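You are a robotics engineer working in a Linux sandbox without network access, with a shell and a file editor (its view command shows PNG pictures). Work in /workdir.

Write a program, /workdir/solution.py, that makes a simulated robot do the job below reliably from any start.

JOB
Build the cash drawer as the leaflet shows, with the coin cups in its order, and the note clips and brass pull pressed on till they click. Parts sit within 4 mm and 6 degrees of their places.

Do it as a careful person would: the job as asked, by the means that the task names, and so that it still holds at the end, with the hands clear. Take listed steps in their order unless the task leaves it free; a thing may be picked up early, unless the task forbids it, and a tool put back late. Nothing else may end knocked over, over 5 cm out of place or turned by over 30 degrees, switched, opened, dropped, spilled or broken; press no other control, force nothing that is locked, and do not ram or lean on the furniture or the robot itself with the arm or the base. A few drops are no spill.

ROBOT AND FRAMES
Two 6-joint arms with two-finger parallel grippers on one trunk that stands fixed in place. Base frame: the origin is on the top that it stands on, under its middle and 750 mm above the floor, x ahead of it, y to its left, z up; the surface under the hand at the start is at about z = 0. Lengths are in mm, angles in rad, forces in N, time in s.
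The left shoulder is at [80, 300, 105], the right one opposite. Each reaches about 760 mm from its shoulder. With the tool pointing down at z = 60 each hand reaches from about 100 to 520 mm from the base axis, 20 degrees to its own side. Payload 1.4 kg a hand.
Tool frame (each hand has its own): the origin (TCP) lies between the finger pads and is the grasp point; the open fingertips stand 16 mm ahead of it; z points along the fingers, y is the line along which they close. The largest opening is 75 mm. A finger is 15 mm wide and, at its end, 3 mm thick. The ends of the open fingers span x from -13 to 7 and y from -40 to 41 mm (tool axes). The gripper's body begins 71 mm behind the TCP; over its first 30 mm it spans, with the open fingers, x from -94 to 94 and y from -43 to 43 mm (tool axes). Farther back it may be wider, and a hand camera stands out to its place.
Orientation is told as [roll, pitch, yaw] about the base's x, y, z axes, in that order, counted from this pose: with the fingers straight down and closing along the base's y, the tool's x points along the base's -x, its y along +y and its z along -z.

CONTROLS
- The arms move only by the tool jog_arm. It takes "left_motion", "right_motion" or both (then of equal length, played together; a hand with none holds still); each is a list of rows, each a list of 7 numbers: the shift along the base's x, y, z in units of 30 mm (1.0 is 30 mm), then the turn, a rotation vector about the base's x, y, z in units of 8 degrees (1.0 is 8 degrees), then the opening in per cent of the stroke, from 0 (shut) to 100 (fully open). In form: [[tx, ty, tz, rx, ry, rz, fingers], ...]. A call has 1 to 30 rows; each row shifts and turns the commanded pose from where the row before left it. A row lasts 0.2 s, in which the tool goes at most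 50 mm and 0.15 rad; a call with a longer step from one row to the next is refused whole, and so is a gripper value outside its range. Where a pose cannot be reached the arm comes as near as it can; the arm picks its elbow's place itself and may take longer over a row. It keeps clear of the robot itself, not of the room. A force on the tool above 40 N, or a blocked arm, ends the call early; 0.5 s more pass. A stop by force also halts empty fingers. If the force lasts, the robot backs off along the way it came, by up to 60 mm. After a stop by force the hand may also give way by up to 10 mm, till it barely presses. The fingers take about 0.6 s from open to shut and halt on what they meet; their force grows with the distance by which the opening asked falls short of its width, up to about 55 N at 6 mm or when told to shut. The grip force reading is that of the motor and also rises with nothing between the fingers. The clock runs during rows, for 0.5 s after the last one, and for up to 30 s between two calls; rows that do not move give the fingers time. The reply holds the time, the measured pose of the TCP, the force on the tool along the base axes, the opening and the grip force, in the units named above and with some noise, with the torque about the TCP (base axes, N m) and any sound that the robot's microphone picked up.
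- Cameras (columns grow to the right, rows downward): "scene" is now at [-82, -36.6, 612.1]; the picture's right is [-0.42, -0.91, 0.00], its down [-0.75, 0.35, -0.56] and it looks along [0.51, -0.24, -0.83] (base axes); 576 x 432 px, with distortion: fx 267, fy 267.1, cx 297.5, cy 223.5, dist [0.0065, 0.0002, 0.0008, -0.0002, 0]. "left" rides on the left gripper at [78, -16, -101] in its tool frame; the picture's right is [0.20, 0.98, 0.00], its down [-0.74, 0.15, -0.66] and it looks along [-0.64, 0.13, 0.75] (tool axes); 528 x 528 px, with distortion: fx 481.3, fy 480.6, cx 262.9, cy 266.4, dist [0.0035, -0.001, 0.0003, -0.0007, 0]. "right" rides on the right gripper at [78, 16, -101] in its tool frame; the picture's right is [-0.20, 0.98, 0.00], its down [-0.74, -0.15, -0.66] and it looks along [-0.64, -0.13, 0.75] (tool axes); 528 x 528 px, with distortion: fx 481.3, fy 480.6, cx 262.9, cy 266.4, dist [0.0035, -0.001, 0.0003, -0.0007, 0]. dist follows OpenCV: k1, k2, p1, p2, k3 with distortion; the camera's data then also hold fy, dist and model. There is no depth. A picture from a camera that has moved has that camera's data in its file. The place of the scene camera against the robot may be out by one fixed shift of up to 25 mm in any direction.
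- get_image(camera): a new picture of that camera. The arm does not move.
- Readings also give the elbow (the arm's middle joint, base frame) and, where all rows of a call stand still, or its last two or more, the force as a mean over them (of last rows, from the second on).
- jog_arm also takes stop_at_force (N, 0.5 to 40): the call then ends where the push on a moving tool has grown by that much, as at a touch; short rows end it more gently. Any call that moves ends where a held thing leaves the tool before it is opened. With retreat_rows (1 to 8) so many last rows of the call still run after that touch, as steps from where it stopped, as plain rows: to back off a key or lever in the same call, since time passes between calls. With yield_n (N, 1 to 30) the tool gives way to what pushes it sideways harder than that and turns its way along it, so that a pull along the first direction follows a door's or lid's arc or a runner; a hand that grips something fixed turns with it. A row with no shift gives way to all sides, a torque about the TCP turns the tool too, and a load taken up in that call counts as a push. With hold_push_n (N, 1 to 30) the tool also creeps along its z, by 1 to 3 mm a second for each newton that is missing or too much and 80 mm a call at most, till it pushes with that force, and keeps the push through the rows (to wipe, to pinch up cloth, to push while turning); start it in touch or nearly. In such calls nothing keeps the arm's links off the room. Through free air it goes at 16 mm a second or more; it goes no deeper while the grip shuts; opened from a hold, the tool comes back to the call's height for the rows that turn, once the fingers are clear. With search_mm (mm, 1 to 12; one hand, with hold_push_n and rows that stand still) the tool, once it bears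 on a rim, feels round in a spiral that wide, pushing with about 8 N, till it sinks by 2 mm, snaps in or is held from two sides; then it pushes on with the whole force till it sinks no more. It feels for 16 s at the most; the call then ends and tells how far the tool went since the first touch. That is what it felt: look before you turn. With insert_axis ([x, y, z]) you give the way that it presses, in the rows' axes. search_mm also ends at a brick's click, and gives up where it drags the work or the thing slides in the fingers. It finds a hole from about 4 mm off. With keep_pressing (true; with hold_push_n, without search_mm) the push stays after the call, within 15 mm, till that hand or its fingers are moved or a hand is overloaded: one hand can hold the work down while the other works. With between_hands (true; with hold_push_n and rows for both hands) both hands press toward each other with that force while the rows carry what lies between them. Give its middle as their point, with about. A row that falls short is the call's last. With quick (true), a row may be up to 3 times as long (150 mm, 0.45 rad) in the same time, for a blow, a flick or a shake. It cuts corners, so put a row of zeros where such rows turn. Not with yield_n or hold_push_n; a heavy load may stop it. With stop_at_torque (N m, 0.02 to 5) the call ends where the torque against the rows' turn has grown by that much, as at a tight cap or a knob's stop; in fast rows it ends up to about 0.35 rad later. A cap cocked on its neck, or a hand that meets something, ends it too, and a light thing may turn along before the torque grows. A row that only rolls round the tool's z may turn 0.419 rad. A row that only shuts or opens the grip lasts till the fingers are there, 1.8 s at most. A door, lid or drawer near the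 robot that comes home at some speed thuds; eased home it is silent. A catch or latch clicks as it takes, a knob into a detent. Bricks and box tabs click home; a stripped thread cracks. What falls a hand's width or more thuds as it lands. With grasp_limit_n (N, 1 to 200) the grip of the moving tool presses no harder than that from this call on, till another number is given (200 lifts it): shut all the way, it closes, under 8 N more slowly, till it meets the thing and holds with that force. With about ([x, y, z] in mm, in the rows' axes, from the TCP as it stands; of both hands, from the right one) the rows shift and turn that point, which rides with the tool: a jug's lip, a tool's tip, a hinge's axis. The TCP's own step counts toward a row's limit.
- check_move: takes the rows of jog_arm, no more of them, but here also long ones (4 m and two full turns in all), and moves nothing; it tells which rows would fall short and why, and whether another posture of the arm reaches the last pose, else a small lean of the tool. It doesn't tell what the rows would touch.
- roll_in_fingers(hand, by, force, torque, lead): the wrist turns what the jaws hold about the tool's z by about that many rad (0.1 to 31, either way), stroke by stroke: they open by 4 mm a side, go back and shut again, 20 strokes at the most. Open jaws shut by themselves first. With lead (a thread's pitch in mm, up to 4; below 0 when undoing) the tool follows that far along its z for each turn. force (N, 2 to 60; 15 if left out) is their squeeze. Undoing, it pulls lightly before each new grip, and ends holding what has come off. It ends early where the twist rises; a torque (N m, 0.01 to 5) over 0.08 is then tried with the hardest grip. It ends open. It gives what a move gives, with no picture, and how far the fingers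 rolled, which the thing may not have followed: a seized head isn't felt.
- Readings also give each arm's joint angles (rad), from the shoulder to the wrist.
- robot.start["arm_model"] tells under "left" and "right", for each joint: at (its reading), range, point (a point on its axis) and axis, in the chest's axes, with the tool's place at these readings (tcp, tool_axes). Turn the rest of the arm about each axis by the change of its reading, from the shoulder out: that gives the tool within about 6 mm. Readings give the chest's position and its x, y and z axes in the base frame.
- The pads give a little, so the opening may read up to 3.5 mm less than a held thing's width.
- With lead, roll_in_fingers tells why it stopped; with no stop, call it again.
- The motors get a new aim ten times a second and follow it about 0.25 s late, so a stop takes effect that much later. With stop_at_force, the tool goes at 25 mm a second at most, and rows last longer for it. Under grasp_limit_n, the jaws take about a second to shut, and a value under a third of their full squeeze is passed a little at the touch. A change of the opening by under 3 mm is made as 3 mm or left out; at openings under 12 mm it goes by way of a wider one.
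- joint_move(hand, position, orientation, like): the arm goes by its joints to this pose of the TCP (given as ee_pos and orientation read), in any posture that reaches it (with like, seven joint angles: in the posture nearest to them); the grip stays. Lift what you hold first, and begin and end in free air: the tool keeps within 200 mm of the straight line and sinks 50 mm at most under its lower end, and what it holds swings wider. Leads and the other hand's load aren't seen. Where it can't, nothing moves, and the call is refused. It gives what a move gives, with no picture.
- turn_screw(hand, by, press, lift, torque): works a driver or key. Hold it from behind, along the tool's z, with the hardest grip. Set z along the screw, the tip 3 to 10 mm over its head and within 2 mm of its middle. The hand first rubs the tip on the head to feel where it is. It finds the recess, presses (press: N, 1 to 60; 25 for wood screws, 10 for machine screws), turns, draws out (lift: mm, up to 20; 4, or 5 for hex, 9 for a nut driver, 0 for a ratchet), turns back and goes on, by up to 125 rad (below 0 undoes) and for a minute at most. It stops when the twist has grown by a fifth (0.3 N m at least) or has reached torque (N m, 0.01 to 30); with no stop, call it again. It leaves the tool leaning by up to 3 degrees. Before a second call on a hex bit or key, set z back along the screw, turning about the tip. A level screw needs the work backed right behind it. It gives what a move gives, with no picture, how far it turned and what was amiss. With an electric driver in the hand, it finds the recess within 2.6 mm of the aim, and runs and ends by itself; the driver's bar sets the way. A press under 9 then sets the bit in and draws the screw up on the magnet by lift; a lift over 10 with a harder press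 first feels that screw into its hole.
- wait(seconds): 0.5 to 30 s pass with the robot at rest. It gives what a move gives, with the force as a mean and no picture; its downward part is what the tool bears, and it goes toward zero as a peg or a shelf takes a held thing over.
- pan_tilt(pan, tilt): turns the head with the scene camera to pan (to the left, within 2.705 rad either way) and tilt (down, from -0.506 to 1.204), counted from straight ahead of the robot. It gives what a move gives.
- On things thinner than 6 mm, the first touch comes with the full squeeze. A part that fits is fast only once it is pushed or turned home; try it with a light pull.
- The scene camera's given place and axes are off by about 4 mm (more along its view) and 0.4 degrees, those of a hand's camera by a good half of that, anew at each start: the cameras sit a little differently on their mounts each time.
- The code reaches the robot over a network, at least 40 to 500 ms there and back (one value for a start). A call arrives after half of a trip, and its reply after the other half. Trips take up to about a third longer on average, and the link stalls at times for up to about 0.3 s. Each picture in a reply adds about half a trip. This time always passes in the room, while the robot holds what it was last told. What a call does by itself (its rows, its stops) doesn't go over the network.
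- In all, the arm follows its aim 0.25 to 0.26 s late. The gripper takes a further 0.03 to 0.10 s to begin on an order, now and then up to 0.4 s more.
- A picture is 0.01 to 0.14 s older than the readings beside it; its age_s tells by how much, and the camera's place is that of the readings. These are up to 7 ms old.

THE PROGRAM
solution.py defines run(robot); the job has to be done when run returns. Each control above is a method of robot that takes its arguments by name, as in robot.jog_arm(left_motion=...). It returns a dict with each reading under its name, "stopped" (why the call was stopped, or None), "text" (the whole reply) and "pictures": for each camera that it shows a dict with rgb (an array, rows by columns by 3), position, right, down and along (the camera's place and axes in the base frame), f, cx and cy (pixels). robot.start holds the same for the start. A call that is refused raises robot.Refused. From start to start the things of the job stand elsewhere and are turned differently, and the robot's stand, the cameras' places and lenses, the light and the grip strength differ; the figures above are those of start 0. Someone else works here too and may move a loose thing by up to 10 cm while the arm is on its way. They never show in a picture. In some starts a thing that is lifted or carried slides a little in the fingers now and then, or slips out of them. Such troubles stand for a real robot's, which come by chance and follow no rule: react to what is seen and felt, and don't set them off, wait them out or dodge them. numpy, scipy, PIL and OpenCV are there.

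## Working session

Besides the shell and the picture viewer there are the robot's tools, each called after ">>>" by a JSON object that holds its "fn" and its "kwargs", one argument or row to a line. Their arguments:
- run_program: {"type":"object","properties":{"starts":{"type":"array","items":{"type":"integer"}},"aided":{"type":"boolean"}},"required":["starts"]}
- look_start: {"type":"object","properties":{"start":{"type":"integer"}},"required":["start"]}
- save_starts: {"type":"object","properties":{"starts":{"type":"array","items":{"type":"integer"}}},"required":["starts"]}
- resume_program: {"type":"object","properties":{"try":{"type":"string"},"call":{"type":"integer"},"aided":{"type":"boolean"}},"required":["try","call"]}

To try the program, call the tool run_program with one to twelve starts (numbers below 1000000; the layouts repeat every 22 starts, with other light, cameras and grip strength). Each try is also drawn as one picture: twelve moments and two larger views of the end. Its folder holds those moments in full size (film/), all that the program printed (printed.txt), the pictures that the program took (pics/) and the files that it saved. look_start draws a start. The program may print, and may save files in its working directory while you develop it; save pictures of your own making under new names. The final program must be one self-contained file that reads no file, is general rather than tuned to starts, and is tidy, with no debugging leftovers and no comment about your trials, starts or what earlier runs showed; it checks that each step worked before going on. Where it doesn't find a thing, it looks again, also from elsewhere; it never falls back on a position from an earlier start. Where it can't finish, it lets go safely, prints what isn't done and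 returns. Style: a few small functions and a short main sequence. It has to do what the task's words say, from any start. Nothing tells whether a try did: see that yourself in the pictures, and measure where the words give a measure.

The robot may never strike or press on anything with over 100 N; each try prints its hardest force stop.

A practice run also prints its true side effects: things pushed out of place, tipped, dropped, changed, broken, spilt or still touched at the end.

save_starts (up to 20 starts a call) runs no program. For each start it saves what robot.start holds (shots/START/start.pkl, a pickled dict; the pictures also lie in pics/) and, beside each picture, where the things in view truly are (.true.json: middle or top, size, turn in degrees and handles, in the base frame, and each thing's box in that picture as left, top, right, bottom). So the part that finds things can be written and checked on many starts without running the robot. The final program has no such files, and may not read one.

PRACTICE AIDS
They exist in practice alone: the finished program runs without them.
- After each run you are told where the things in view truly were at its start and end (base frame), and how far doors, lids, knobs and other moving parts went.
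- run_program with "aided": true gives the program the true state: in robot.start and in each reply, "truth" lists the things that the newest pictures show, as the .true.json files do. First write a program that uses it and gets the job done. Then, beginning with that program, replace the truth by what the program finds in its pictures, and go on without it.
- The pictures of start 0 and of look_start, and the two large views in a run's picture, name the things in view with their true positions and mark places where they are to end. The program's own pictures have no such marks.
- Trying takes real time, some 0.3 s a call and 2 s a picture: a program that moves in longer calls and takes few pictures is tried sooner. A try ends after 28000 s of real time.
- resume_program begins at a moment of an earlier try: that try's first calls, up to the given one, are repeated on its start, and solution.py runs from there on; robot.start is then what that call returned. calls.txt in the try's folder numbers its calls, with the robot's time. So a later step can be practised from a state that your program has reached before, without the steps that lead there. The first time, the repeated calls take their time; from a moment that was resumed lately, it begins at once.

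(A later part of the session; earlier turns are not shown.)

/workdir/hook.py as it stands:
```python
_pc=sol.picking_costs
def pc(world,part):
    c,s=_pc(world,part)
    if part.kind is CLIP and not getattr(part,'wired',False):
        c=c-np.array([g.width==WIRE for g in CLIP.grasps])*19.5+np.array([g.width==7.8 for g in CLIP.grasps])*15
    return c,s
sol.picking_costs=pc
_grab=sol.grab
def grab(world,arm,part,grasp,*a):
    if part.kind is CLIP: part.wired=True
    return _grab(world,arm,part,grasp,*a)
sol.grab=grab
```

```bash
cd /workdir; mv hook.py old/hook_wire_063.py; cat src/a_geometry.py src/b_parts.py
```

```text
"""Builds the cash drawer of the leaflet with two arms.

Every thing is a solid model whose edges are matched to the camera pictures. One Kalman filter
holds the places of all things, the cameras and the errors of the arms. Lengths are in mm.
"""
import copy
import itertools
import re
from contextlib import suppress
from functools import lru_cache
from types import SimpleNamespace

import cv2
import numpy as np
from scipy.optimize import linear_sum_assignment
from scipy.spatial import ConvexHull
from scipy.spatial.transform import Rotation


class Trouble(Exception):
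    """A step did not work."""


class Lost(Trouble):
    """A part is nowhere to be seen."""


class Stopped(Trouble):
    """The robot ended a move early."""


# ---------------------------------------------------------------- poses and solids

def pose(x=0, y=0, z=0, roll=0, pitch=0, yaw=0):
    """A 4x4 pose from a place and angles in degrees."""
    T = np.eye(4)
    T[:3, :3] = Rotation.from_euler('xyz', [roll, pitch, yaw], degrees=True).as_matrix()
    T[:3, 3] = x, y, z
    return T


def from_twist(twist):
    """Poses from shifts and rotation vectors."""
    twist = np.array(twist, float)
    T = np.broadcast_to(np.eye(4), twist.shape[:-1] + (4, 4)).copy()
    T[..., :3, :3] = Rotation.from_rotvec(twist[..., 3:]).as_matrix()
    T[..., :3, 3] = twist[..., :3]
    return T


def to_twist(T):
    return np.r_[T[:3, 3], Rotation.from_matrix(T[:3, :3]).as_rotvec()]


def inv(T):
    return np.linalg.inv(T)


def turn_between(T, other):
    """The angle between two poses, in degrees."""
    return np.degrees(norm(to_twist(inv(T) @ other)[3:]))


def apply(T, points):
    return np.asarray(points, float) @ np.swapaxes(T[..., :3, :3], -1, -2) + T[..., None, :3, 3]


def skew(v):
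    return np.cross(np.eye(3), v)


def adjoint(T):
    R = T[:3, :3]
    return np.block([[R, skew(T[:3, 3]) @ R], [np.zeros((3, 3)), R]])


def norm(v):
    return np.linalg.norm(v, axis=-1)


def box(x0, x1, y0, y1, z0, z1):
    return np.array(list(itertools.product((x0, x1), (y0, y1), (z0, z1))), float)


def rod(a, b, radius, sides=8):
    a, b = np.array(a, float), np.array(b, float)
    u, v = np.linalg.svd([b - a])[2][1:]
    turn = np.arange(sides)[:, None] * 2 * np.pi / sides
    ring = radius * (u * np.cos(turn) + v * np.sin(turn))
    return np.r_[a + ring, b + ring]


def mirrored(*solids):
    return [np.array(solid) * [1, side, 1] for solid in solids for side in (1, -1)]


class Shape:
    """A union of convex solids, with flat marks drawn on it."""

    def __init__(self, solids, marks=()):
        self.solids = [np.array(corners, float) for corners in solids]
        self.planes, edges = [], []
        for corners in self.solids:
            planes = ConvexHull(corners).equations
            planes = planes[np.unique(planes.round(3) + 0.0, axis=0, return_index=True)[1]]
            on = (np.abs(corners @ planes[:, :3].T + planes[:, 3]) < 0.02).astype(int)
            self.planes.append(planes)
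            edges += list(corners[np.argwhere(np.triu(on @ on.T, 1) >= 2)])
        self.solid_edges = len(edges)
        for mark in marks:
            edges += list(np.stack([mark, np.roll(mark, 1, axis=0)], axis=1))
        self.edges = np.array(edges, float)
        self.corners = np.vstack(self.solids)
        self.middle = (self.corners.min(0) + self.corners.max(0)) / 2
        self.radius = norm(self.corners - self.middle).max()
        self.skins = {}

    def edge_pieces(self, step):
        """Middles and half-lengths of pieces of the edges, and the edge that each is on."""
        start, run = self.edges[:, 0], self.edges[:, 1] - self.edges[:, 0]
        count = np.maximum(1, np.round(norm(run) / step)).astype(int)
        edge = np.repeat(np.arange(len(count)), count)
        share = (np.concatenate([np.arange(n) for n in count]) + 0.5) / count[edge]
        return start[edge] + run[edge] * share[:, None], (run / count[:, None])[edge] / 2, edge

    def gap(self, points, far=30.0):
        """Distance of points from the shape, negative inside it and at most `far`."""
        gaps = np.full(points.shape[:-1], far)
        near = (np.abs(points - self.middle) < np.ptp(self.corners, axis=0) / 2 + far).all(-1)
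        if near.any():
            gaps[near] = np.min([(planes[:, :3] @ points[near].T + planes[:, 3:]).max(0) for planes in self.planes], 0)
        return np.minimum(gaps, far)

    def skin(self, step):
        """Points all over the surface, about a step apart."""
        if step not in self.skins:
            points = [self.corners]
            for corners in self.solids:
                for a, b, c in corners[ConvexHull(corners).simplices]:
                    n = int(max(norm([a - b, b - c, c - a])) / step * 1.5) + 1
                    i, j = np.nonzero(np.add.outer(np.arange(n + 1), np.arange(n + 1)) <= n)
                    points.append(a + np.outer(i / n, b - a) + np.outer(j / n, c - a))
            points = np.vstack(points)
            self.skins[step] = points[np.unique(np.floor(points / step), axis=0, return_index=True)[1]]
        return self.skins[step]


# ---------------------------------------------------------------- the things of the job
# In each thing's own frame x points to the drawer's back, y to its left and z up.

def case_shape():
    def tail(z, x, neck, wide):
        return [[-103.5, 141 + s * neck, z] for s in (1, -1)] + [[x, 141 + s * wide, z] for s in (1, -1)]
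    return Shape([box(-103.5, 111.5, -140, 140, 0, 8)] + mirrored(
        box(-103.5, 111.5, 140, 147, 0, 60), box(-103.5, -45.8, 135, 140, 8, 60),
        box(-39.2, 86.65, 135, 140, 8, 60), box(99.35, 111.5, 135, 140, 8, 60),
        tail(0, -111.5, 4, 6) + tail(56, -111.5, 4, 6), tail(56, -111.5, 4, 6) + tail(60, -108.4, 2.4, 4.4)))


def rack_shape():
    teeth = (-112, -94), (-86, -56), (-48, -18), (-10, 21), (35, 70), (90, 112.5)
    return Shape([box(-112, 112.5, -94, 94, 0, 6)] + mirrored(*(box(*tooth, 71, 85, 6, 16.8) for tooth in teeth)))


def back_shape():
    holes = [box(-3.15, 3.15, y - 3.15, y + 3.15, 26, 26)[[0, 2, 6, 4]] for y in (-92, 0, 92)]
    return Shape([box(-2.1, 6, -139, 139, -26, 26), box(-6, -2.1, -42.7, 42.7, -26, 26)]
                 + mirrored(box(-6, -2.1, 49.3, 139, -26, 26)), holes)


def slab(axis, half, *outline):
    """A prism from an outline in the upright plane along x (axis 0) or y (axis 1)."""
    return [[(u, v, z), (v, u, z)][axis] for u, z in outline for v in (half, -half)]


def rail_shape():
    middle = slab(1, 3, (-42.5, -0.5), (42.5, -0.5), (42.5, 14), (41, 17), (-41, 17), (-42.5, 14))
    return Shape([box(-3, 3, -139, 139, -17, -0.5), middle]
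                 + mirrored(slab(1, 3, (49.5, -0.5), (139, -0.5), (139, 17), (51, 17), (49.5, 14))))


def divider_shape():
    return Shape([slab(0, 3, (-96.5, -5.7), (-39.55, -5.7), (-39.55, -20), (-41.05, -23), (-96.5, -23)),
                  slab(0, 3, (96.5, -5.7), (-32.45, -5.7), (-32.45, -20), (-30.95, -23), (96.5, -23)),
                  box(-96.5, 96.5, -3, 3, -5.7, 11), slab(0, 3, (-28, 11), (96.5, 11), (96.5, 23), (-12, 23))])


def front_shape():
    sockets = [box(9, 9, y - 4.5, y + 4.5, -35, 19)[[0, 1, 3, 2]] for y in (-141, 141)]
    keyhole = rod([-9, 0, 0], [-10, 0, 0], 9, 12)[:12]
    return Shape([box(-9, 9, -158, 158, -35, 30)] + mirrored(box(-9, 9, 25.7, 158, 30, 35)), sockets + [keyhole])


def cup_shape():
    def ring(a, b, cut, z):
        half = np.array([[a, b - cut, z], [a - cut, b, z], [cut - a, b, z], [-a, b - cut, z]])
        return np.r_[half, half * [-1, -1, 1]]
    rings = [ring(28, 21, 3, 30), ring(26, 19, 2, 30), ring(26.7, 19, 3, 0), ring(24.7, 17, 2, 0)]
    walls = [np.vstack([r[[i - 1, i]] for r in rings]) for i in range(8)]
    return Shape(walls + [np.r_[rings[3], ring(24.7, 17, 2, 2)], box(25, 28, -14.2, 14.2, 30, 54)])


def clip_shape():
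    head = np.r_[box(-6.5, 6.5, -12, 12, 1.5, 17.1), box(-5.6, 5.6, -12.9, 12.9, 1.5, 17.1), box(-5.6, 5.6, -12, 12, 0.6, 18)]
    peg = np.r_[box(-2.9, 2.9, -2.9, 2.9, -7.3, 0.6), box(-1.5, 1.5, -1.5, 1.5, -10.4, -10.4)[::2]]
    wire = [-6.5, 9.1, 8.2], [-21.1, 9.1, 7.3], [-81.7, 9.1, -46.1]
    return Shape([head, peg, rod([-81.7, -12.8, -46.1], [-81.7, 12.8, -46.1], 3.9, 12)]
                 + mirrored(rod(*wire[:2], 0.8, 4), rod(*wire[1:], 0.8, 4)))


def pull_shape():
    return Shape([box(-11.6, 11.6, -25, 25, 0, 2.2), box(9.2, 11.6, -25, 25, -16.3, 0),
                  box(-11.6, -9.2, -25, 25, -14.1, 0), box(-24, -9.2, -25, 25, -16.3, -14.1)])


def leaflet_shape():
    cells = [box(0, 0, y, y + 102, z, z + 89) for y in (-204, -102, 0, 102) for z in (96, 185)]
    cells += [box(0, 0, y, y + 204, 7, 96) for y in (-204, 0)]
    return Shape([apply(LEAFLET_FACE, box(0, 2, -213.5, 213.5, 0, 304))], [apply(LEAFLET_FACE, c[[0, 1, 3, 2]]) for c in cells])


@lru_cache(maxsize=None)
def finger_shape(opening, grow=0.0):
    def section(z, x0, x1, inner, outer):
        return [[x, opening / 2 + y, z] for x in (x0 - grow, x1 + grow) for y in (inner - grow / 4, outer + grow)]
    cuts = [section(15.5 + grow, -5, 5.6, 0, 2.6), section(-14.5, -26, 6, 0, 7.2),
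            section(-36, -50, 6.2, 1.2, 16), section(-51, -95, 6.3, 2, 21.5), section(-70, -95, 6.3, 2, 24)]
    slider = box(-95, 10, -opening / 2 - 25, opening / 2 + 25, -80, -65)
    return Shape(mirrored(*(a + b for a, b in zip(cuts, cuts[1:]))) + [slider])


def grasps(place, width, tilts, shifts=(0,), back=0, cost=0.0, uses=('pick', 'take', 'fit'), squeeze=200):
    """Grasps that close along the y of `place` and come down its z, tilted about y, shifted along x and drawn back.

    uses: whether they serve to pick the part up, to take it from the other hand and to fit it; squeeze: the most force, in N.
    """
    return [SimpleNamespace(pose=place @ pose(shift, pitch=tilt) @ pose(z=back, yaw=flip) @ TOOL_DOWN, width=width,
                            cost=cost + abs(shift) / 30, uses=uses, squeeze=squeeze)
            for tilt in tilts for shift in shifts for flip in (0, 180)]


def side_grasps(places, width, depth, shifts=(0,), cost=0.0, squeeze=200):
    """Grasps for a part that has fallen over, with the fingertips going `depth` past each place."""
    backs = {tilt: 15.5 + (5.6 * abs(np.sin(np.radians(tilt))) - depth) / np.cos(np.radians(tilt)) for tilt in range(-30, 31, 15)}
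    return [grasp for place in places for tilt, back in backs.items()
            for grasp in grasps(place, width, [tilt], shifts, back, cost, ['pick'], squeeze)]


def flat_grasps(place, width, depth, shifts):
    """Grasps on both edges of a fallen board: deep ones where it lies hollow, else shallow or askew."""
    sides = both_sides(place)
    askew = [side @ pose(z=-width / 120 * abs(roll), roll=roll) for side in sides for roll in (17, -17)]
    return (side_grasps(sides, width, depth + 7, shifts) + side_grasps(sides, width, depth, shifts, 3)
            + side_grasps(askew, width, depth, shifts, 12))


def passing_grasps(place, width, shifts):
    """Grasps on a board's faces that leave its middle free for the other hand."""
    return grasps(place, width, range(-40, 41, 20), shifts, cost=2, uses=('pick', 'take'))


def face_grasps(place, width, shifts):
    """Grasps on a board's faces near its middle, and shallow ones for when something stands close by."""
    return grasps(place, width, LEANS, shifts) + grasps(place @ pose(z=13), width, (-16, 0, 16), cost=12)


def both_sides(place):
    return [place @ side for side in ON_SIDES]


class Kind:
    """A sort of thing.

    rests: the ways it can lie on the table, the upright one first; propped: ways it may lie on something.
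    entry: the height over its place at which it first meets the drawer; slack: the x at which it has most room there, and farther in.
    lumps: the solids that bear its colour, if not all; stride: how far apart to feel for its way in.
    """

    def __init__(self, shape, weight=0.0, holds=(), rests=(), entry=0, propped=(), lumps=(), slack=(0, 0), stride=2.1, clicks=False):
        self.shape, self.weight, self.grasps = shape, weight, holds
        for number, grasp in enumerate(holds):
            grasp.number = number
        self.entry, self.slack, self.stride, self.clicks = entry, slack, stride, clicks
        self.rests, self.propped = [pose(z=-apply(rest, shape.corners)[:, 2].min()) @ rest for rest in rests], list(propped)
        self.lumps = [shape.solids[k] for k in lumps] or [shape.corners]
        self.topples = np.ptp(shape.corners, axis=0).min() < 8
        self.painted = Shape([shape.solids[k] for k in lumps] or shape.solids)


TOOL_DOWN = pose(pitch=180)
LEAFLET_FACE = pose(pitch=30)
LEANS = range(-24, 25, 8)
WIRE = 3  # the opening at which the fingers hold a clip's wires
UPRIGHT, ON_SIDES, ON_ENDS = [pose()], [pose(roll=90), pose(roll=-90)], [pose(pitch=90), pose(pitch=-90)]
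JIG = Kind(Shape([box(112.8, 127.8, -69.5, 69.5, 0, 11.5), box(-119.5, -104.5, -69.5, 69.5, 0, 5.4)]
                 + mirrored(box(-68.3, 68.3, 148.1, 163.1, 0, 11.5))))
CASE = Kind(case_shape())
RACK = Kind(rack_shape())
HOLDER = Kind(Shape([box(-7, 7, -70, 70, 0, 51), box(-58, -42, -134.5, -79.5, 0, 30)]))
LEAFLET = Kind(leaflet_shape())
BACK = Kind(back_shape(), 1.1,
            face_grasps(pose(z=12, yaw=90), 12, (-20, 0, 20)) + passing_grasps(pose(z=12, yaw=90), 12, (-62, 62))
            + flat_grasps(pose(yaw=90), 52, 4, (-70, -25, 25, 70)), UPRIGHT + ON_ENDS, 52)
RAIL = Kind(rail_shape(), 0.35,
            face_grasps(pose(z=6, yaw=90), 6, (-20, 0, 20)) + passing_grasps(pose(z=6, yaw=90), 6, (-68, 68))
            + flat_grasps(pose(yaw=90), 34, 2.3, (-75, -25, 25, 75)), UPRIGHT + ON_ENDS, 52)
DIVIDER = Kind(divider_shape(), 0.3,
               face_grasps(pose(-16, z=10), 6, (0, 8)) + passing_grasps(pose(z=12), 6, (35, 65)) + passing_grasps(pose(z=2), 6, [-65])
               + flat_grasps(pose(), 46, 2.3, (0, 30, 60)) + flat_grasps(pose(z=-6), 34, 2.3, [-60]),
               UPRIGHT + ON_SIDES, 52, slack=(0.5, 2.5))
FRONT = Kind(front_shape(), 2.7,
             face_grasps(pose(z=16, yaw=90), 18, (-15, 0, 15)) + passing_grasps(pose(z=16, yaw=90), 18, (-45, 45))
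             + flat_grasps(pose(z=-2.5, yaw=90), 65, 6, (-15, 15)), UPRIGHT + ON_ENDS, 54, slack=(-1.3, -0.6), stride=0.9)
CUP = Kind(cup_shape(), 0.15,
           grasps(pose(26.5, z=52, yaw=90), 3, LEANS) + grasps(pose(26.5, z=52, yaw=90), 3, (-48, -36, 36, 48), cost=2, uses=['pick'])
           + grasps(pose(z=26), 43, range(-45, 46, 15), cost=4, uses=['pick'], squeeze=20)
           + side_grasps(both_sides(pose(z=12, pitch=90)), 55, 0, squeeze=20)
           + side_grasps([pose(z=12, pitch=pitch) for pitch in (90, 180, -90)], 40, 2, squeeze=20),
           UPRIGHT + ON_SIDES + ON_ENDS + [pose(pitch=204)], 68, slack=(0.3, -0.6))
CLIP = Kind(clip_shape(), 0.15,
            grasps(pose(z=19), 25.6, range(-40, 33, 8)) + side_grasps(both_sides(pose(-81.7, 0, -46.1, pitch=-41)), 7.8, 7)
            + side_grasps([pose(-81.7, 0, -46.1, pitch=-25.7)], 25.6, 2)
            + side_grasps([pose(-81.7, 0, -46.1, pitch=-219)], 25.6, 2, (0, 3.5))
            + side_grasps(both_sides(pose(-50, 0, -18.2, pitch=-41)), WIRE, 10, (-18, 0, 18), cost=40),
            [pose(pitch=25.7)] + ON_SIDES + [pose(pitch=219)], 10.4, [pose(z=50)], lumps=(0, 2), slack=(1.2, 1.2), clicks=True)
PULL = Kind(pull_shape(), 0.4,
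            grasps(pose(z=5, yaw=90), 23.2, range(-40, 41, 8), (-12, 0, 12)) + grasps(pose(-5, z=4), 50, LEANS, cost=2)
            + side_grasps([pose(-8, z=-5, pitch=180), pose(z=-3, pitch=-90)], 50, 6) + side_grasps(both_sides(pose(z=-3, pitch=90)), 23.2, -16),
            UPRIGHT + ON_ENDS[:1] + [pose(pitch=180), pose(pitch=-53)] + ON_SIDES, 21.3, [pose(z=32)], clicks=True)

CLIP_WIRES = Shape(CLIP.shape.solids[3:])
HAND = Shape([box(-95, 12, -44, 44, -101, -71), rod([-44, 0, -101], [-44, 0, -190], 40), box(68, 104, -34, 34, -128, -92),
              box(-10, 68, -24, 24, -145, -105)])
DRAWER = Shape([box(-140, 128, -165, 165, 0, 76)])
STAND = Shape([rod([0, 0, 0], [0, 0, 25], 55), rod([0, 0, 0], [-135, 0, 560], 30)] + mirrored(box(22, 98, 196, 404, 0, 45)))
BENCHES = Shape([box(158, 600, 62, 1200, 70, 101), box(240, 600, 62, 1200, 0, 190),
                 box(100, 155, 420, 1200, 0, 44), box(62, 155, 390, 1200, 0, 18)])
```

```bash
cd /workdir; cat src/c_arm.py
```

```text
# ---------------------------------------------------------------- the filter

class Filter:
    """Kalman filter over small corrections to all poses and calibrations."""

    SIZE = 192

    def __init__(self):
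        self.x, self.cov, self.used = np.zeros(self.SIZE), np.zeros((self.SIZE, self.SIZE)), 0

    def add(self, sigma):
        slots = slice(self.used, self.used + len(sigma))
        self.used = slots.stop
        self.reset(slots, np.diag(np.square(sigma)))
        return slots

    def reset(self, slots, cov):
        self.x[slots] = self.cov[slots] = self.cov[:, slots] = 0
        self.cov[slots, slots] = cov

    def observe(self, slope, error, sigma):
        """Takes in that a quantity, which depends on the state by `slope`, is `error` more than was thought."""
        link = self.cov @ slope
        gain = link / (slope @ link + sigma ** 2)
        self.x, self.cov = self.x + gain * error, self.cov - np.outer(gain, link)

    def fade(self, slots, keep, sigma):
        """Lets a passing error forget its past."""
        self.x[slots] *= keep
        self.cov[slots] *= keep
        self.cov[:, slots] *= keep
        self.cov[slots, slots] += np.eye(slots.stop - slots.start) * sigma ** 2 * (1 - keep ** 2)


def spread(sigma, about=np.eye(4)):
    """Covariance of a pose from doubts (mm, degrees) along the axes of a frame that rides on it."""
    A = adjoint(about) * np.r_[sigma[:3], np.radians(sigma[3:])]
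    return A @ A.T


class Node:
    """An estimated pose, in the world or on a parent."""

    def __init__(self, kalman):
        self.kalman, self.slots = kalman, kalman.add(np.zeros(6))
        self.base, self.parent = np.eye(4), None

    def put(self, local, cov, parent=None):
        self.base, self.parent = local, parent
        self.kalman.reset(self.slots, cov)
        return self

    def doubt(self, cov):
        self.kalman.cov[self.slots, self.slots] += cov

    @property
    def local(self):
        return self.base @ from_twist(self.kalman.x[self.slots])

    @property
    def pose(self):
        return self.parent.pose @ self.local if self.parent else self.local

    def jacobian(self):
        J = adjoint(inv(self.local)) @ self.parent.jacobian() if self.parent else np.zeros((6, Filter.SIZE))
        J[:, self.slots] += np.eye(6)
        return J


# ---------------------------------------------------------------- the arms

JOINTS = [0, 1, 3, 4, 5, 6]
STIFFNESS = np.array([80, 80, 80, 10, 10, 10]) * 1000.0
PLAY = 0.0025
ORIGIN = SimpleNamespace(pose=np.eye(4))


def picture_pose(picture):
    u, _, v = np.linalg.svd(np.array([picture[key] for key in ('right', 'down', 'along')], float).T)
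    T = pose(*picture['position'])
    T[:3, :3] = u @ v
    return T


class Arm:
    """Kinematics, calibration and motion of one arm. `q` is read, `command` is what was asked."""

    def __init__(self, robot, side, kalman):
        self.robot, self.side, self.kalman = robot, side, kalman
        model, chest = robot.start['arm_model'][side], np.array(robot.start['chest position'])
        self.home, self.limits, axes, points = (np.array(model[key])[JOINTS] for key in ('at', 'range', 'axis', 'point'))
        self.limits += np.outer([0.012] * 5 + [0.035], [1, -1])  # the robot shifts an aim that is at a joint's end
        self.limits[2, 0] = 0.45  # a straighter elbow loses control of the reach
        self.axes, self.points = axes / norm(axes)[:, None], points + chest
        self.column = Shape([rod(self.points[0] * [1, 1, 0], self.points[0] * [1, 1, 0] + [0, 0, 415], 55)])
        self.screws = np.zeros((6, 4, 4))
        for screw, axis, point in zip(self.screws, self.axes, self.points):
            screw[:3] = np.c_[skew(axis), np.cross(point, axis)]
        self.tool = pose(*(model['tcp'] + chest))
        self.tool[:3, :3] = Rotation.from_matrix(np.transpose(model['tool_axes'])).as_matrix()
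        self.usual = np.array([0, 0.3, 1.5, 1.25, 1.57, 0])
        self.shift, self.offset, self.scale, self.play = (kalman.add(np.zeros(n)) for n in (3, 6, 6, 6))
        self.forget()
        self.lags = np.array([[0] * 6, [4, 14, 11, 11, 11, 10], [-5, -20, -16, -11, -11, -11]]) / 1000
        self.sense, self.effort = np.zeros(6, int), np.zeros(3)
        self.q, self.load, self.handled, self.grasp, self.other = self.home, None, None, None, None
        self.read(robot.start)
        self.command, self.grip, self.squeeze = self.q, min(100, self.width / 0.75), 200
        self.mount = inv(self.forward(self.q, raw=True)) @ picture_pose(robot.start['pictures'][side])
        self.camera = Node(kalman).put(self.mount, spread([1.5, 1.5, 2, 0.25, 0.25, 0.25]), self)

    def forget(self):
        """Starts the calibration afresh: the joints may be out by degrees, yet the tool by millimetres only."""
        link = np.eye(21)
        link[:3, 3:9] = -self.rates(self.usual, raw=True)[1][:3]
        link *= [7, 7, 6, 0.02, 0.02, 0.03, 0.06, 0.05, 0.05, 0.004, 0.012, 0.008, 0.008, 0.004, 0.004] + [PLAY] * 6
        self.kalman.reset(slice(self.shift.start, self.play.stop), link @ link.T)

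    def chain(self, q, raw=False):
        """Tool poses, joint axes and points on them; with the calibration unless raw."""
        x = self.kalman.x * (not raw)
        turn = q + x[self.offset] + x[self.play] + x[self.scale] * (q - self.usual) - self.home
        T, axes, points = pose(*x[self.shift]), [], []
        for j, screw in enumerate(self.screws):
            angle = turn[..., j, None, None]
            T = T @ (np.eye(4) + np.sin(angle) * screw + (1 - np.cos(angle)) * (screw @ screw))
            axes.append(T[..., :3, :3] @ self.axes[j])
            points.append(T[..., :3, :3] @ self.points[j] + T[..., :3, 3])
        return T @ self.tool, np.stack(axes, -2), np.stack(points, -2)

    def forward(self, q, raw=False):
        return self.chain(q, raw)[0]

    def rates(self, q, raw=False):
        """Tool poses, and the tool's speed and spin for each joint."""
        T, axes, points = self.chain(q, raw)
        return T, np.concatenate([np.cross(axes, T[..., None, :3, 3] - points), axes], -1).swapaxes(-1, -2)

    @property
    def pose(self):
        return self.forward(self.q)

    def jacobian(self):
        T, rates = self.rates(self.q)
        J = np.zeros((6, Filter.SIZE))
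        J[:3, self.shift] = np.eye(3)
        J[:, self.offset] = J[:, self.play] = rates
        J[:, self.scale] = rates * (self.q - self.usual)
        return np.kron(np.eye(2), T[:3, :3].T) @ J

    def first_guess(self, T):
        q = np.broadcast_to(self.usual, T.shape[:-2] + (6,)).copy()
        wrist = T[..., :3, 3] - 165 * T[..., :3, 2] - self.points[0]
        q[..., 0] = np.arctan2(wrist[..., 1], wrist[..., 0]) * self.axes[0, 2]
        R = inv(self.forward(q)) @ T
        twist = np.arctan2(R[..., 1, 0] - R[..., 0, 1], R[..., 0, 0] + R[..., 1, 1])
        q[..., 5] = twist * (self.axes[5] @ self.tool[:3, 2])
        return q

    def solve(self, T, q=None, margin=0.025, lever=200, raw=False):
        """Joint angles nearest to tool poses, and the miss in mm; a radian counts as `lever` mm."""
        q = self.first_guess(T) if q is None else np.broadcast_to(q, T.shape[:-2] + (6,))
        low, high = self.limits[:, 0] + margin, self.limits[:, 1] - margin
        for _ in range(16):
            now, J = self.rates(q, raw)
            turn = np.cross(now[..., :3, :3], T[..., :3, :3], axis=-2).sum(-1) / 2
            error = np.concatenate([T[..., :3, 3] - now[..., :3, 3], turn * lever], -1)[..., None]
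            J[..., 3:, :] *= lever
            free = np.ones(q.shape, bool)
            for _ in range(2):
                A = (J * free[..., None, :]).swapaxes(-1, -2)
                step = np.linalg.solve(A @ A.swapaxes(-1, -2) + np.eye(6) * lever ** 2 / 400, A @ error)[..., 0]
                free &= ~((q >= high) & (step > 0) | (q <= low) & (step < 0))
            q = np.clip(q + step / np.maximum(1, np.abs(step).max(-1, keepdims=True) / 0.45), low, high)
            if np.abs(step).max() < 1e-4:
                break
        miss = self.forward(q, raw) - T
        return q, np.sqrt((miss[..., :3, 3] ** 2).sum(-1) + (miss[..., :3, :3] ** 2).sum((-1, -2)) * lever ** 2 / 2)

    def read(self, reply):
        told = pose(*reply[self.side + '_ee_pos'], *np.degrees(reply[self.side + '_orientation'])) @ TOOL_DOWN
        q = self.solve(told, np.array(reply[self.side + '_joint angles'])[JOINTS], margin=-0.2, raw=True)[0]
        self.kalman.fade(self.play, np.exp(-np.abs(q - self.q).sum() / 1.2), PLAY)
        self.q, self.width = q, reply[self.side + '_grip_width']
        self.force = np.array(reply[self.side + '_wrist_force'])

    def take_in(self, reply):
        """Reads both arms after a move, and notes whether the part last taken has clicked home or popped out."""
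        self.read(reply)
        self.other.read(reply)
        sounds = re.findall('click|snap|pop', reply['text'])
        if sounds and self.handled:
            self.handled.clicked = sounds[-1] != 'pop'

    def send(self, commands, **options):
        """Plays joint commands as rows, rounded as the robot rounds them."""
        for first in range(0, len(commands), 30):
            batch = np.clip(commands[first:first + 30], *self.limits.T)
            T = self.forward(np.vstack([self.command, batch]), raw=True)
            turns = Rotation.from_matrix(T[1:, :3, :3] @ T[:-1, :3, :3].swapaxes(1, 2)).as_rotvec(degrees=True)
            shifts, turns = np.diff(T[:, :3, 3].round(1), axis=0), np.diff(turns.cumsum(0).round(2), axis=0, prepend=0)
            rows = np.c_[shifts / 30, turns / 8, np.full(len(batch), self.grip)]
            try:
                reply = self.robot.jog_arm(**{self.side + '_motion': rows.tolist()}, **options)
            except self.robot.Refused as refusal:
                raise Trouble(f'a move was refused: {refusal}') from refusal
            self.take_in(reply)
            self.command = self.q + self.lead(self.q) if 'out of reach' in reply['text'] else batch[-1]
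            if reply['stopped']:
                self.command = self.q
                raise Stopped(f'the {self.side} arm was stopped: {reply["stopped"]}')
            if self.load and not self.grips():
                raise Trouble('it slipped out of the fingers')

    def anchor(self, q):
        """Goes by the joints to angles close by, after which the robot's aim is known exactly; if that is refused, the aim is reckoned."""
        T = self.forward(q, raw=True)
        turn = Rotation.from_matrix((T @ inv(TOOL_DOWN))[:3, :3]).as_euler('xyz')
        try:
            reply = self.robot.joint_move(hand=self.side, position=T[:3, 3].tolist(), orientation=turn.tolist(), like=np.insert(q, 2, 0).tolist())
        except self.robot.Refused:
            self.command = self.q + self.lead(self.q)
        else:
            self.take_in(reply)
            self.command = q

    def grips(self):
        """Whether the opening is that of the last grasp."""
        return max(1, self.grasp.width - 4) < self.width < self.grasp.width + 2

    def follow(self, way, speed=40, force=np.zeros(3), still=1, free=False):
        """Moves through joint angles, at most `speed` mm a row, leading each joint by its lag.

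        A move that is `free` of all touch has to arrive, and teaches the lags.
        """
        way = np.vstack([self.q, way])
        way = way[np.r_[True, norm(np.diff(way, axis=0))[:-1] > 0.002, True]]
        way = np.delete(way, -2, 0) if len(way) > 2 and norm(way[-1] - way[-2]) < 0.002 else way
        T = self.forward(way)
        steps = np.diff(way, axis=0)
        rows = np.maximum(norm(np.diff(T[:, :3, 3], axis=0)) / speed, norm(steps) / min(0.1, speed / 300))
        clock = np.r_[0, np.cumsum(rows + 1e-9)]
        count = int(clock[-1]) + 2
        share = np.arange(1, count + 1) / count
        ease = min(1.0, 2.5 / count) / (2 * np.pi)
        times = (share - ease * np.sin(2 * np.pi * share)) * clock[-1]
        path = np.array([np.interp(times, clock, angles) for angles in way.T]).T
        commands, self.effort = [], force + [0, 0, self.load.kind.weight if self.load else 0]
        for q, step in zip(path, steps[np.clip(np.searchsorted(clock, times) - 1, 0, len(steps) - 1)]):
            self.sense = np.sign(step).astype(int) * (np.ptp(way, axis=0) > 0.002)
            commands.append(q + self.lead(q))
        self.send(self.evened(commands + commands[-1:] * still))
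        if free:
            miss = way[-1] - self.q
            if np.abs(miss).max() > 0.08:
                self.anchor(self.q)
                raise Trouble(f'the {self.side} arm was held back')
            self.lags[self.sense, range(6)] += 0.2 * np.clip(miss, -0.012, 0.012) * (steps[-3:].sum(0) * self.sense > 0.005)

    def push(self, force=0):
        """Bears down with a force from where the tool is; with none, it eases off."""
        self.follow([self.q], force=np.array([0, 0, -force]), still=2)

    def lag(self, sense):
        """How far each joint trails its command when it turns this way."""
        return self.lags[sense, range(6)]

    def lead(self, q):
        """How far the command has to be ahead of the joints, for their lag and for the force that the tool is to exert."""
        return self.lag(self.sense) + self.rates(q)[1][:3].T @ self.effort / STIFFNESS

    def evened(self, commands):
        """Halves steps that are too long for a row."""
        path = np.vstack([self.command, commands])
        while True:
            T = self.forward(path, raw=True)
            shifts, turns = norm(np.diff(T[:, :3, 3], axis=0)), np.linalg.norm(np.diff(T[:, :3, :3], axis=0), axis=(1, 2)) / np.sqrt(2)
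            k = np.nonzero((shifts > 48) | (turns > 0.14) | (norm(np.diff(path, axis=0)) > 0.3))[0]
            if not len(k):
                return path[1:]
            path = np.insert(path, k + 1, (path[k] + path[k + 1]) / 2, axis=0)

    def line(self, T, speed=20, **options):
        """Moves the tool straight to a pose, or as near as the joints allow."""
        start = self.pose
        shift, turn = T[:3, 3] - start[:3, 3], to_twist(inv(start) @ T)[3:]
        share = np.linspace(0, 1, int(max(norm(shift) / 12, norm(turn) / 0.1)) + 2)[1:, None]
        poses = start @ from_twist(share * np.r_[0, 0, 0, turn])
        poses[:, :3, 3] += share * shift
        self.follow(self.solve(poses, self.q, margin=0.012, lever=100)[0], speed, **options)

    def settle(self, T, within=1.5, tries=3):
        """Nudges the joints till the tool reads as at the pose."""
        goal = self.solve(T, self.q, margin=0.012, lever=100)[0]
        for _ in range(tries):
            error = np.clip(goal - self.q, -0.04, 0.04)
            if norm(self.rates(self.q)[1] @ error * [1, 1, 0.6, 100, 100, 100]) < within:
                return
            sense = np.sign(error).astype(int) * (np.abs(error) > 0.002)
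            lead = np.where(sense == self.sense, np.clip(self.command - self.q, -0.04, 0.04), self.lag(sense))
            command = np.where(sense, self.q + 0.8 * error + lead, self.command)
            self.sense = np.where(sense, sense, self.sense)
            self.send(self.evened([(self.command + command) / 2, command]))

    def open(self, width, squeeze=200):
        """Sets the opening in mm and the limit of the grip's force, and waits for the fingers."""
        options = {} if squeeze == self.squeeze else {'grasp_limit_n': squeeze}
        self.grip, self.squeeze = float(np.clip(width / 0.75, 0, 100)), squeeze
        self.send([self.command] * 3, **options)

    def links(self, q):
        """Shoulder, elbow, the forearm's end and the wrist. The calibration shifts the hand, but not the shoulder."""
        return self.chain(q)[2][..., 1:5, :] - np.outer([1, 0.5, 0, 0], self.kalman.x[self.shift])

    def solids(self):
        """The arm as it stands, as (node, shape) pairs."""
        joints = self.links(self.q)
        rods = [rod(a - (b - a) * 30 / norm(b - a), b + (b - a) * 30 / norm(b - a), 45) for a, b in zip(joints, joints[1:])]
        foot = rod(self.points[0] * [1, 1, 0], self.points[0] + [0, 0, 80], 55)
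        return [(ORIGIN, Shape(rods + [foot])), (self, HAND), (self, finger_shape(round(self.width), 1.5))]
```

```bash
cd /workdir; cat src/h_handling.py src/i_main.py
```

```text
# ---------------------------------------------------------------- handling

PECKS = np.array([[np.cos(a), np.sin(a)] for a in np.arange(6) * np.pi / 3])
PECKS = np.r_[PECKS, PECKS[:, ::-1] * 1.75, [[0, 2.8], [0, -2.8], [2.1, 0], [-2.1, 0]]]
SEAT = 5  # a part that is blocked no higher than this is on its seat


def hold(arm, part, grasp):
    """Makes the part ride in the hand, square between the pads."""
    error = to_twist(inv(arm.pose) @ part.pose @ grasp.pose) * [1, 0, 1, 0, 1, 0]
    local = from_twist(error) @ inv(grasp.pose)
    part.put(local, spread([1.5, 0.3, 1.5, 0.7, 1.5, 0.5], inv(local)), arm)
    arm.load = arm.handled = part
    part.sure = part.clicked = False


def stand_off(world, arm, tool, least):
    """A tool pose drawn back at least so far, and till the fingers can open wide."""
    poses = tool @ np.array([pose(z=-least - more) for more in range(0, 51, 10)])
    q = arm.solve(poses, lever=60)[0]
    return poses[np.min([world.room(arm, q, opening) for opening in (35, 55, 75)], 0).clip(max=4).argmax()]


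def come_over(world, arm, part, tool):
    """Brings the hand to just short of a pose on the part, and makes sure that the part is still there."""
    world.travel(arm, arm.solve(stand_off(world, arm, part.pose @ tool, 55), lever=60)[0])
    for _ in range(3):
        before = part.pose @ tool
        if not sees(world, world.snap(arm), part):
            raise Trouble('it is not where it was')
        if norm(to_twist(inv(before) @ part.pose @ tool) * [1, 1, 1, 60, 60, 60]) < 6:
            break
        arm.line(stand_off(world, arm, part.pose @ tool, 50))
    arm.line(stand_off(world, arm, part.pose @ tool, 30), 10, free=True)
    if not sees(world, world.snap(arm), part):
        raise Trouble('it is not where it was')


def grab(world, arm, part, grasp, skew=SKEWS[0]):
    """Shuts a hand on the part. The grasp stays on the part's list of failed ones till the caller strikes it off."""
    tool = grasp.pose @ skew
    part.failed.append((arm, grasp))
    come_over(world, arm, part, tool)
    arm.open(grasp.width + PLAY_ROOM)
    arm.settle(stand_off(world, arm, part.pose @ tool, 30), 2.5)
    arm.line(part.pose @ tool, 10, free=True)
    arm.settle(part.pose @ tool)
    if norm((inv(part.pose @ tool) @ arm.pose)[:3, 3]) > 5:
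        raise Trouble('the hand does not get to it')
    arm.open(0, grasp.squeeze)
    arm.grasp = grasp
    if not arm.grips():
        raise Trouble(f'the fingers shut to {arm.width} mm')
    hold(arm, part, grasp)


def pick(world, part, leg):
    """Takes the part and lifts it, right out of the drawer if it is in there. If it slides to the fingertips, it is put back."""
    arm, off, place = leg.arm, astray(world, part).mean(0), part.pose
    grab(world, arm, part, leg.grasp, leg.skew)
    arm.line(pose(z=max(28, (part.kind.entry + 10 - off[2]) * (norm(off[:2]) < 10))) @ arm.pose, 10, free=True)
    look_at_load(world, arm)
    if (part.local @ leg.grasp.pose)[2, 3] > 16:
        lower(world, arm, place)
        raise Trouble('it slid in the fingers')
    part.failed.pop()


def pass_over(world, giver, wanted):
    """Hands the load to the other arm, in the cheapest grasp that it can reach; `wanted` holds what each will cost later."""
    part = giver.load
    costs = passing_costs(part.kind)[giver.grasp.number] + wanted
    for grasp in sorted(itertools.compress(part.kind.grasps, costs < np.inf), key=lambda grasp: costs[grasp.number]):
        angles = meeting(world, giver, inv(part.local), grasp)
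        if angles is not None:
            world.travel(giver, angles)
            grab(world, giver.other, part, grasp)
            release(world, giver)
            look_at_load(world, giver.other)
            return part.failed.pop()
    raise Trouble('the hands cannot meet')


def release(world, arm, force=0, back=60):
    """Opens the hand, while it bears down with a force, and backs it away."""
    arm.load = None
    arm.push(force)
    arm.open(arm.width + PLAY_ROOM)
    arm.line(stand_off(world, arm, arm.pose, back), 12, free=True)
    arm.open(75)


def look_at_load(world, arm):
    """Measures how the held part lies in the fingers. That it has slid or swung is believed only if that clearly fits better."""
    part, view, kalman = arm.load, world.snap(arm), world.kalman
    world.orient(view)
    x, cov, best = kalman.x, kalman.cov, None
    for slide, twist in (0.3, 0.1), (4, 0.1), (10, 0.1 if part in world.boards else 6):
        kalman.x, kalman.cov = x, cov.copy()
        part.doubt(spread([slide, 0, slide, twist, slide, twist], inv(part.local)))
        share, weight = fit(view, [part])[part]
        if best is None or share > best.share + 0.025 and weight > 8:
            best = SimpleNamespace(share=share, weight=weight, state=(kalman.x, kalman.cov))
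        if best.weight < 8 or slide > 1 and best.share > 0.7:
            break
    kalman.x, kalman.cov = best.state
    if best.share < 0.5 and best.weight > 8:
        raise Trouble('it does not show in the hand')


def lower(world, arm, place):
    """Lowers the held part onto a place just under it, lets go and looks at it."""
    part = arm.load
    arm.line(pose(z=-7) @ place @ inv(part.local), 5)
    error = to_twist(part.pose @ inv(place) @ pose(*place[:2, 3]))
    part.lay(pose(*error[:2], yaw=np.degrees(error[5])) @ pose(*-place[:2, 3]) @ place, [3, 3, 0.3, 0.3, 0.3, 3])
    release(world, arm)
    part.sure, part.failed = sees(world, world.snap(arm), part), []


def set_down(world, arm, place):
    world.travel(arm, arm.solve(pose(z=25) @ place @ inv(arm.load.local), lever=60)[0])
    look_at_load(world, arm)
    lower(world, arm, place)


def aim(world, part, x, y, z, roll=0):
    """The tool pose that holds the part so far off its place."""
    return world.case.pose @ part.goal @ pose(x, y, z, roll) @ inv(part.local)


def astray(world, part):
    """How far the part's corners are off their places, along the case's axes."""
    return apply(inv(world.case.pose) @ part.pose, part.shape.corners) - apply(part.goal, part.shape.corners)


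def offset(world, part):
    """How far the part is off its place: across on average, and upward at its highest corner."""
    off = astray(world, part)
    return np.r_[off[:, :2].mean(0), off[:, 2].max()]


def step_down(world, arm, spot, depth=9):
    """Tries to lower the held part, level, by a step. Boards swing easily, so they are watched all the way."""
    part, before = arm.load, offset(world, arm.load)
    arm.line(aim(world, part, *spot - 0.6 * np.clip(before[:2] - spot, -1.5, 1.5), before[2] - depth), 3)
    if part in world.boards or offset(world, part)[2] > before[2] - depth + 4:
        look_at_load(world, arm)
    return offset(world, part)


def peck(world, arm, spot, height):
    """Lifts the held part off what blocks it at a height, and lowers it again at another spot."""
    over = aim(world, arm.load, *spot, height + 2.5)
    arm.line(over, 3)
    arm.settle(over, 0.7)
    return step_down(world, arm, spot, offset(world, arm.load)[2] - height + 7)


def downhill(world, part):
    """A step towards the lower side of a part that is held up at the other."""
    return np.clip((inv(world.case.pose) @ part.pose)[:2, 2] * np.ptp(part.shape.corners, axis=0)[:2] / 2, -3, 3)


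def has_swung(arm):
    return turn_between(inv(arm.grasp.pose), arm.load.local) > 16


def work_in(world, arm, until=-np.inf):
    """Lowers the held part, and feels about for the way on wherever it is blocked. Returns the height reached."""
    part, shift = arm.load, np.zeros(2)
    height = offset(world, part)[2]
    while height > until:
        way = np.array([part.kind.slack[int(height < part.kind.entry - 8)], 0])
        off, shift = step_down(world, arm, way + shift), shift * 0.6
        if off[2] > height - 3:
            pecks = PECKS * part.kind.stride
            height, pecks = off[2], list(pecks[np.argsort(norm(pecks - downhill(world, part)))])
            off = step_down(world, arm, off[:2], 11) if height > SEAT else off
            while off[2] > height - 3:
                if off[2] < SEAT or not pecks or has_swung(arm):
                    return off[2]
                off = peck(world, arm, way + shift + pecks.pop(0), height)
            shift = off[:2] - way
        height = off[2]
    return height


def wedge_in(world, arm):
    """Dips one bottom edge of a held cup beside its neighbour, if it has one, and shoves that aside with it."""
    part = arm.load
    side = sum(np.sign(gap) for gap in [cup.goal[1, 3] - part.goal[1, 3] for cup in world.cups if cup.fitted] if abs(gap) < 45)
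    if not side or work_in(world, arm, 52) > 52:
        return
    for roll in 12, 8:
        steps = (-4, 42, roll), (-4, 29, roll), (4, 29, roll), (-1, 19, 0)
        tools = np.array([aim(world, part, CUP.slack[1], side * y, z, -side * lean) for y, z, lean in steps])
        q, miss = arm.solve(tools, arm.q)
        if miss.max() < 1 and world.room(arm, q, but=[part]).min() > 2:
            for tool in tools:
                arm.line(tool, 3)
            return


def press(arm):
    """Presses down ever harder, till something clicks."""
    with suppress(Stopped):
        for force in range(8, 41, 4):
            if not arm.load.clicked:
                arm.push(force)


def line_up(world, arm):
    """Holds the part just over its way in."""
    part = arm.load
    for height in 20, 8:
        arm.line(aim(world, part, part.kind.slack[0], 0, part.kind.entry + height), 4, free=True)
        look_at_load(world, arm)
    arm.settle(aim(world, part, part.kind.slack[0], 0, part.kind.entry + 7), 1.0)


def fit_in(world, arm):
    """Works the held part into its place in the case, lets go and looks at it.

    A board that has swung in the fingers, but is well inside its slots, is left to slide down by itself.
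    """
    part = arm.load
    world.travel(arm, arm.solve(aim(world, part, 0, 0, part.kind.entry + 28), lever=60)[0])
    for last_try in False, False, True:
        line_up(world, arm)
        if part.kind is CUP:
            wedge_in(world, arm)
        height = work_in(world, arm)
        inside = height < SEAT or has_swung(arm) and part in world.boards and height < part.kind.entry - 10
        if inside and norm(offset(world, part)[:2]) < 6:
            break
        if last_try or has_swung(arm):
            raise Trouble('it does not go in')
    if part.kind.clicks:
        press(arm)
    world.case.doubt(spread([0.6, 0.6, 0, 0, 0, 0.2]))
    part.put(part.goal, spread([3, 3, max(1, height / 2), 0.5, 0.5, 0.5]), world.case)
    release(world, arm, 9 * part.kind.clicks)
    part.sure = sees(world, world.snap(arm), part) and is_seated(world, part)


def is_seated(world, part):
    """Whether the part is seen at its place; heights are seen less well than the rest."""
    return norm(astray(world, part) * [1, 1, 0.7]).max() < 4 + 2 * part.clicked


def put_away(world, arm):
    """Lifts what a hand holds clear of the drawer and sets it down: on the table, else across the case's walls."""
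    part = arm.load
    places, held = list(free_places(world, part, 60)), skewed(arm.grasp, inv(part.local @ arm.grasp.pose))
    costs = [spot_costs(world, part, place, [held])[world.arms.index(arm), 0] for place in places]
    if part.kind in (BACK, RAIL, FRONT):
        places.append(world.case.pose @ pose(-0.25 * part.goal[0, 3], 0, part.kind.entry) @ part.goal)
        costs.append(99)
    if min(costs, default=np.inf) == np.inf:
        raise Trouble('there is no room to put it down')
    arm.line(pose(z=np.clip(80 - apply(part.pose, part.shape.corners)[:, 2].min(), 0, 75)) @ arm.pose, 6)
    set_down(world, arm, places[np.argmin(costs)])


def recover(world, part):
    """Frees the hands after a mishap, an empty one first."""
    for arm in sorted(world.arms, key=lambda arm: arm.load is not None):
        if arm.load:
            with suppress(Trouble):
                arm.push()
                put_away(world, arm)
        if arm.load:
            arm.load.lay(arm.load.pose, [10, 10, 10, 5, 5, 5])
        if arm.load or not world.is_parked(arm):
            with suppress(Trouble):
                release(world, arm, back=50 * (arm.pose[2, 3] < 100 or arm.other.load is not None))
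    part.sure = False


# ---------------------------------------------------------------- the job

def calibrate(world, arm):
    """Learns an arm's errors from pictures of the fixed things, taken from several sides."""
    marks = [(world.case, [x, y, 30]) for x in (70, -70) for y in (130, -130)]
    marks += [(world.rack, [0, 60, 30]), (world.rack, [-30, -60, 30]), (world.holder, [-30, -50, 30])]
    points = sorted((apply(body.pose, [point])[0] for body, point in marks), key=lambda point: norm(point - arm.points[0] - [220, 0, 0]))
    eyes, good, bad = [], 0, 0
    for point in points[:3] * 6:
        try:
            view = world.look([arm], point, 260 if good else 310, world.bodies, eyes, 18 if good > 1 else 29)
        except Trouble:
            continue
        eyes.append(arm.camera.pose[:3, 3])
        good, bad = (good + 1, 0) if world.orient(view) else (good, bad + 1)
        if good == 5:
            return
        if bad == 2:
            arm.forget()
            good = bad = 0
    raise Trouble(f'the {arm.side} arm could not be calibrated')


def get_ready(world):
    """Finds the station, calibrates the arms and finds every part."""
    for arm in world.arms:
        arm.line(pose(-60, 0, 110) @ arm.pose, 30, free=True)
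    find_station(world)
    for arm in world.arms[::-1]:
        calibrate(world, arm)
    for part in world.boards + [world.pull] + world.clips[::-1]:
        with suppress(Trouble):
            part.sure = confirm(world, part)
    for part in world.parts:
        if not part.sure:
            with suppress(Trouble):
                find(world, part)


def keep_track(world):
    """Looks over the table, and finds again whatever someone has moved."""
    view = world.look_from_above()
    for part in [part for part in world.parts if part.known and has_moved(world, view, part)]:
        part.fitted = False
        locate(world, part)


def carry(world, part, aside=False):
    """Takes a part one leg further: into the drawer, or to a spot on the table."""
    if not part.sure:
        locate(world, part)
    try:
        leg = next_leg(world, part, aside)
    except Trouble:
        find(world, part)
        leg = next_leg(world, part, aside)
    part.sure = False
    pick(world, part, leg)
    for wanted in leg.passes:
        pass_over(world, part.parent, wanted)
    if leg.place is None:
        fit_in(world, part.parent)
    else:
        set_down(world, part.parent, leg.place)


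def advance(world, part):
    """Does the next thing that the part needs."""
    if not part.sure:
        locate(world, part)
    elif not is_seated(world, part) or part.kind.clicks and not part.clicked:
        keep_track(world)
        others = in_the_way(world, part) or hemming_in(world, part)
        carry(world, others[0] if others else part, aside=bool(others))
    else:
        part.put(part.goal, spread([1, 1.5, 0.2, 0.2, 0.2, 1.5] if part.kind is CUP else [0.4, 0.6, 0.2, 0.1, 0.1, 0.1]), world.case)
        part.fitted = True


def install(world, parts):
    """Fits parts one after the other, and starts over with one whenever something goes wrong."""
    while not all(part.fitted for part in parts):
        if parts is world.clips and all(clip.sure for clip in parts):
            share_out_holes(world)
        part = next(part for part in parts if not part.fitted)
        part.patience -= 1
        if part.patience < 0:
            raise Trouble(f'the {part.name} cannot be fitted')
        try:
            advance(world, part)
        except Exception as trouble:
            print(f'{part.name}: {trouble}')
            part.patience -= 8 * isinstance(trouble, Lost)
            recover(world, part)


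def run(robot):
    world = World(robot)
    try:
        get_ready(world)
        install(world, world.boards)
        read_leaflet(world)
        for parts in world.cups, world.clips, [world.pull]:
            install(world, parts)
        keep_track(world)
        install(world, world.parts)
    except Trouble as trouble:
        print('Stopped:', trouble)
    with suppress(Trouble):
        world.park()
    missing = [part.name for part in world.parts if not part.fitted]
    print('Not fitted: ' + ', '.join(missing) if missing else 'The cash drawer is built.')
```

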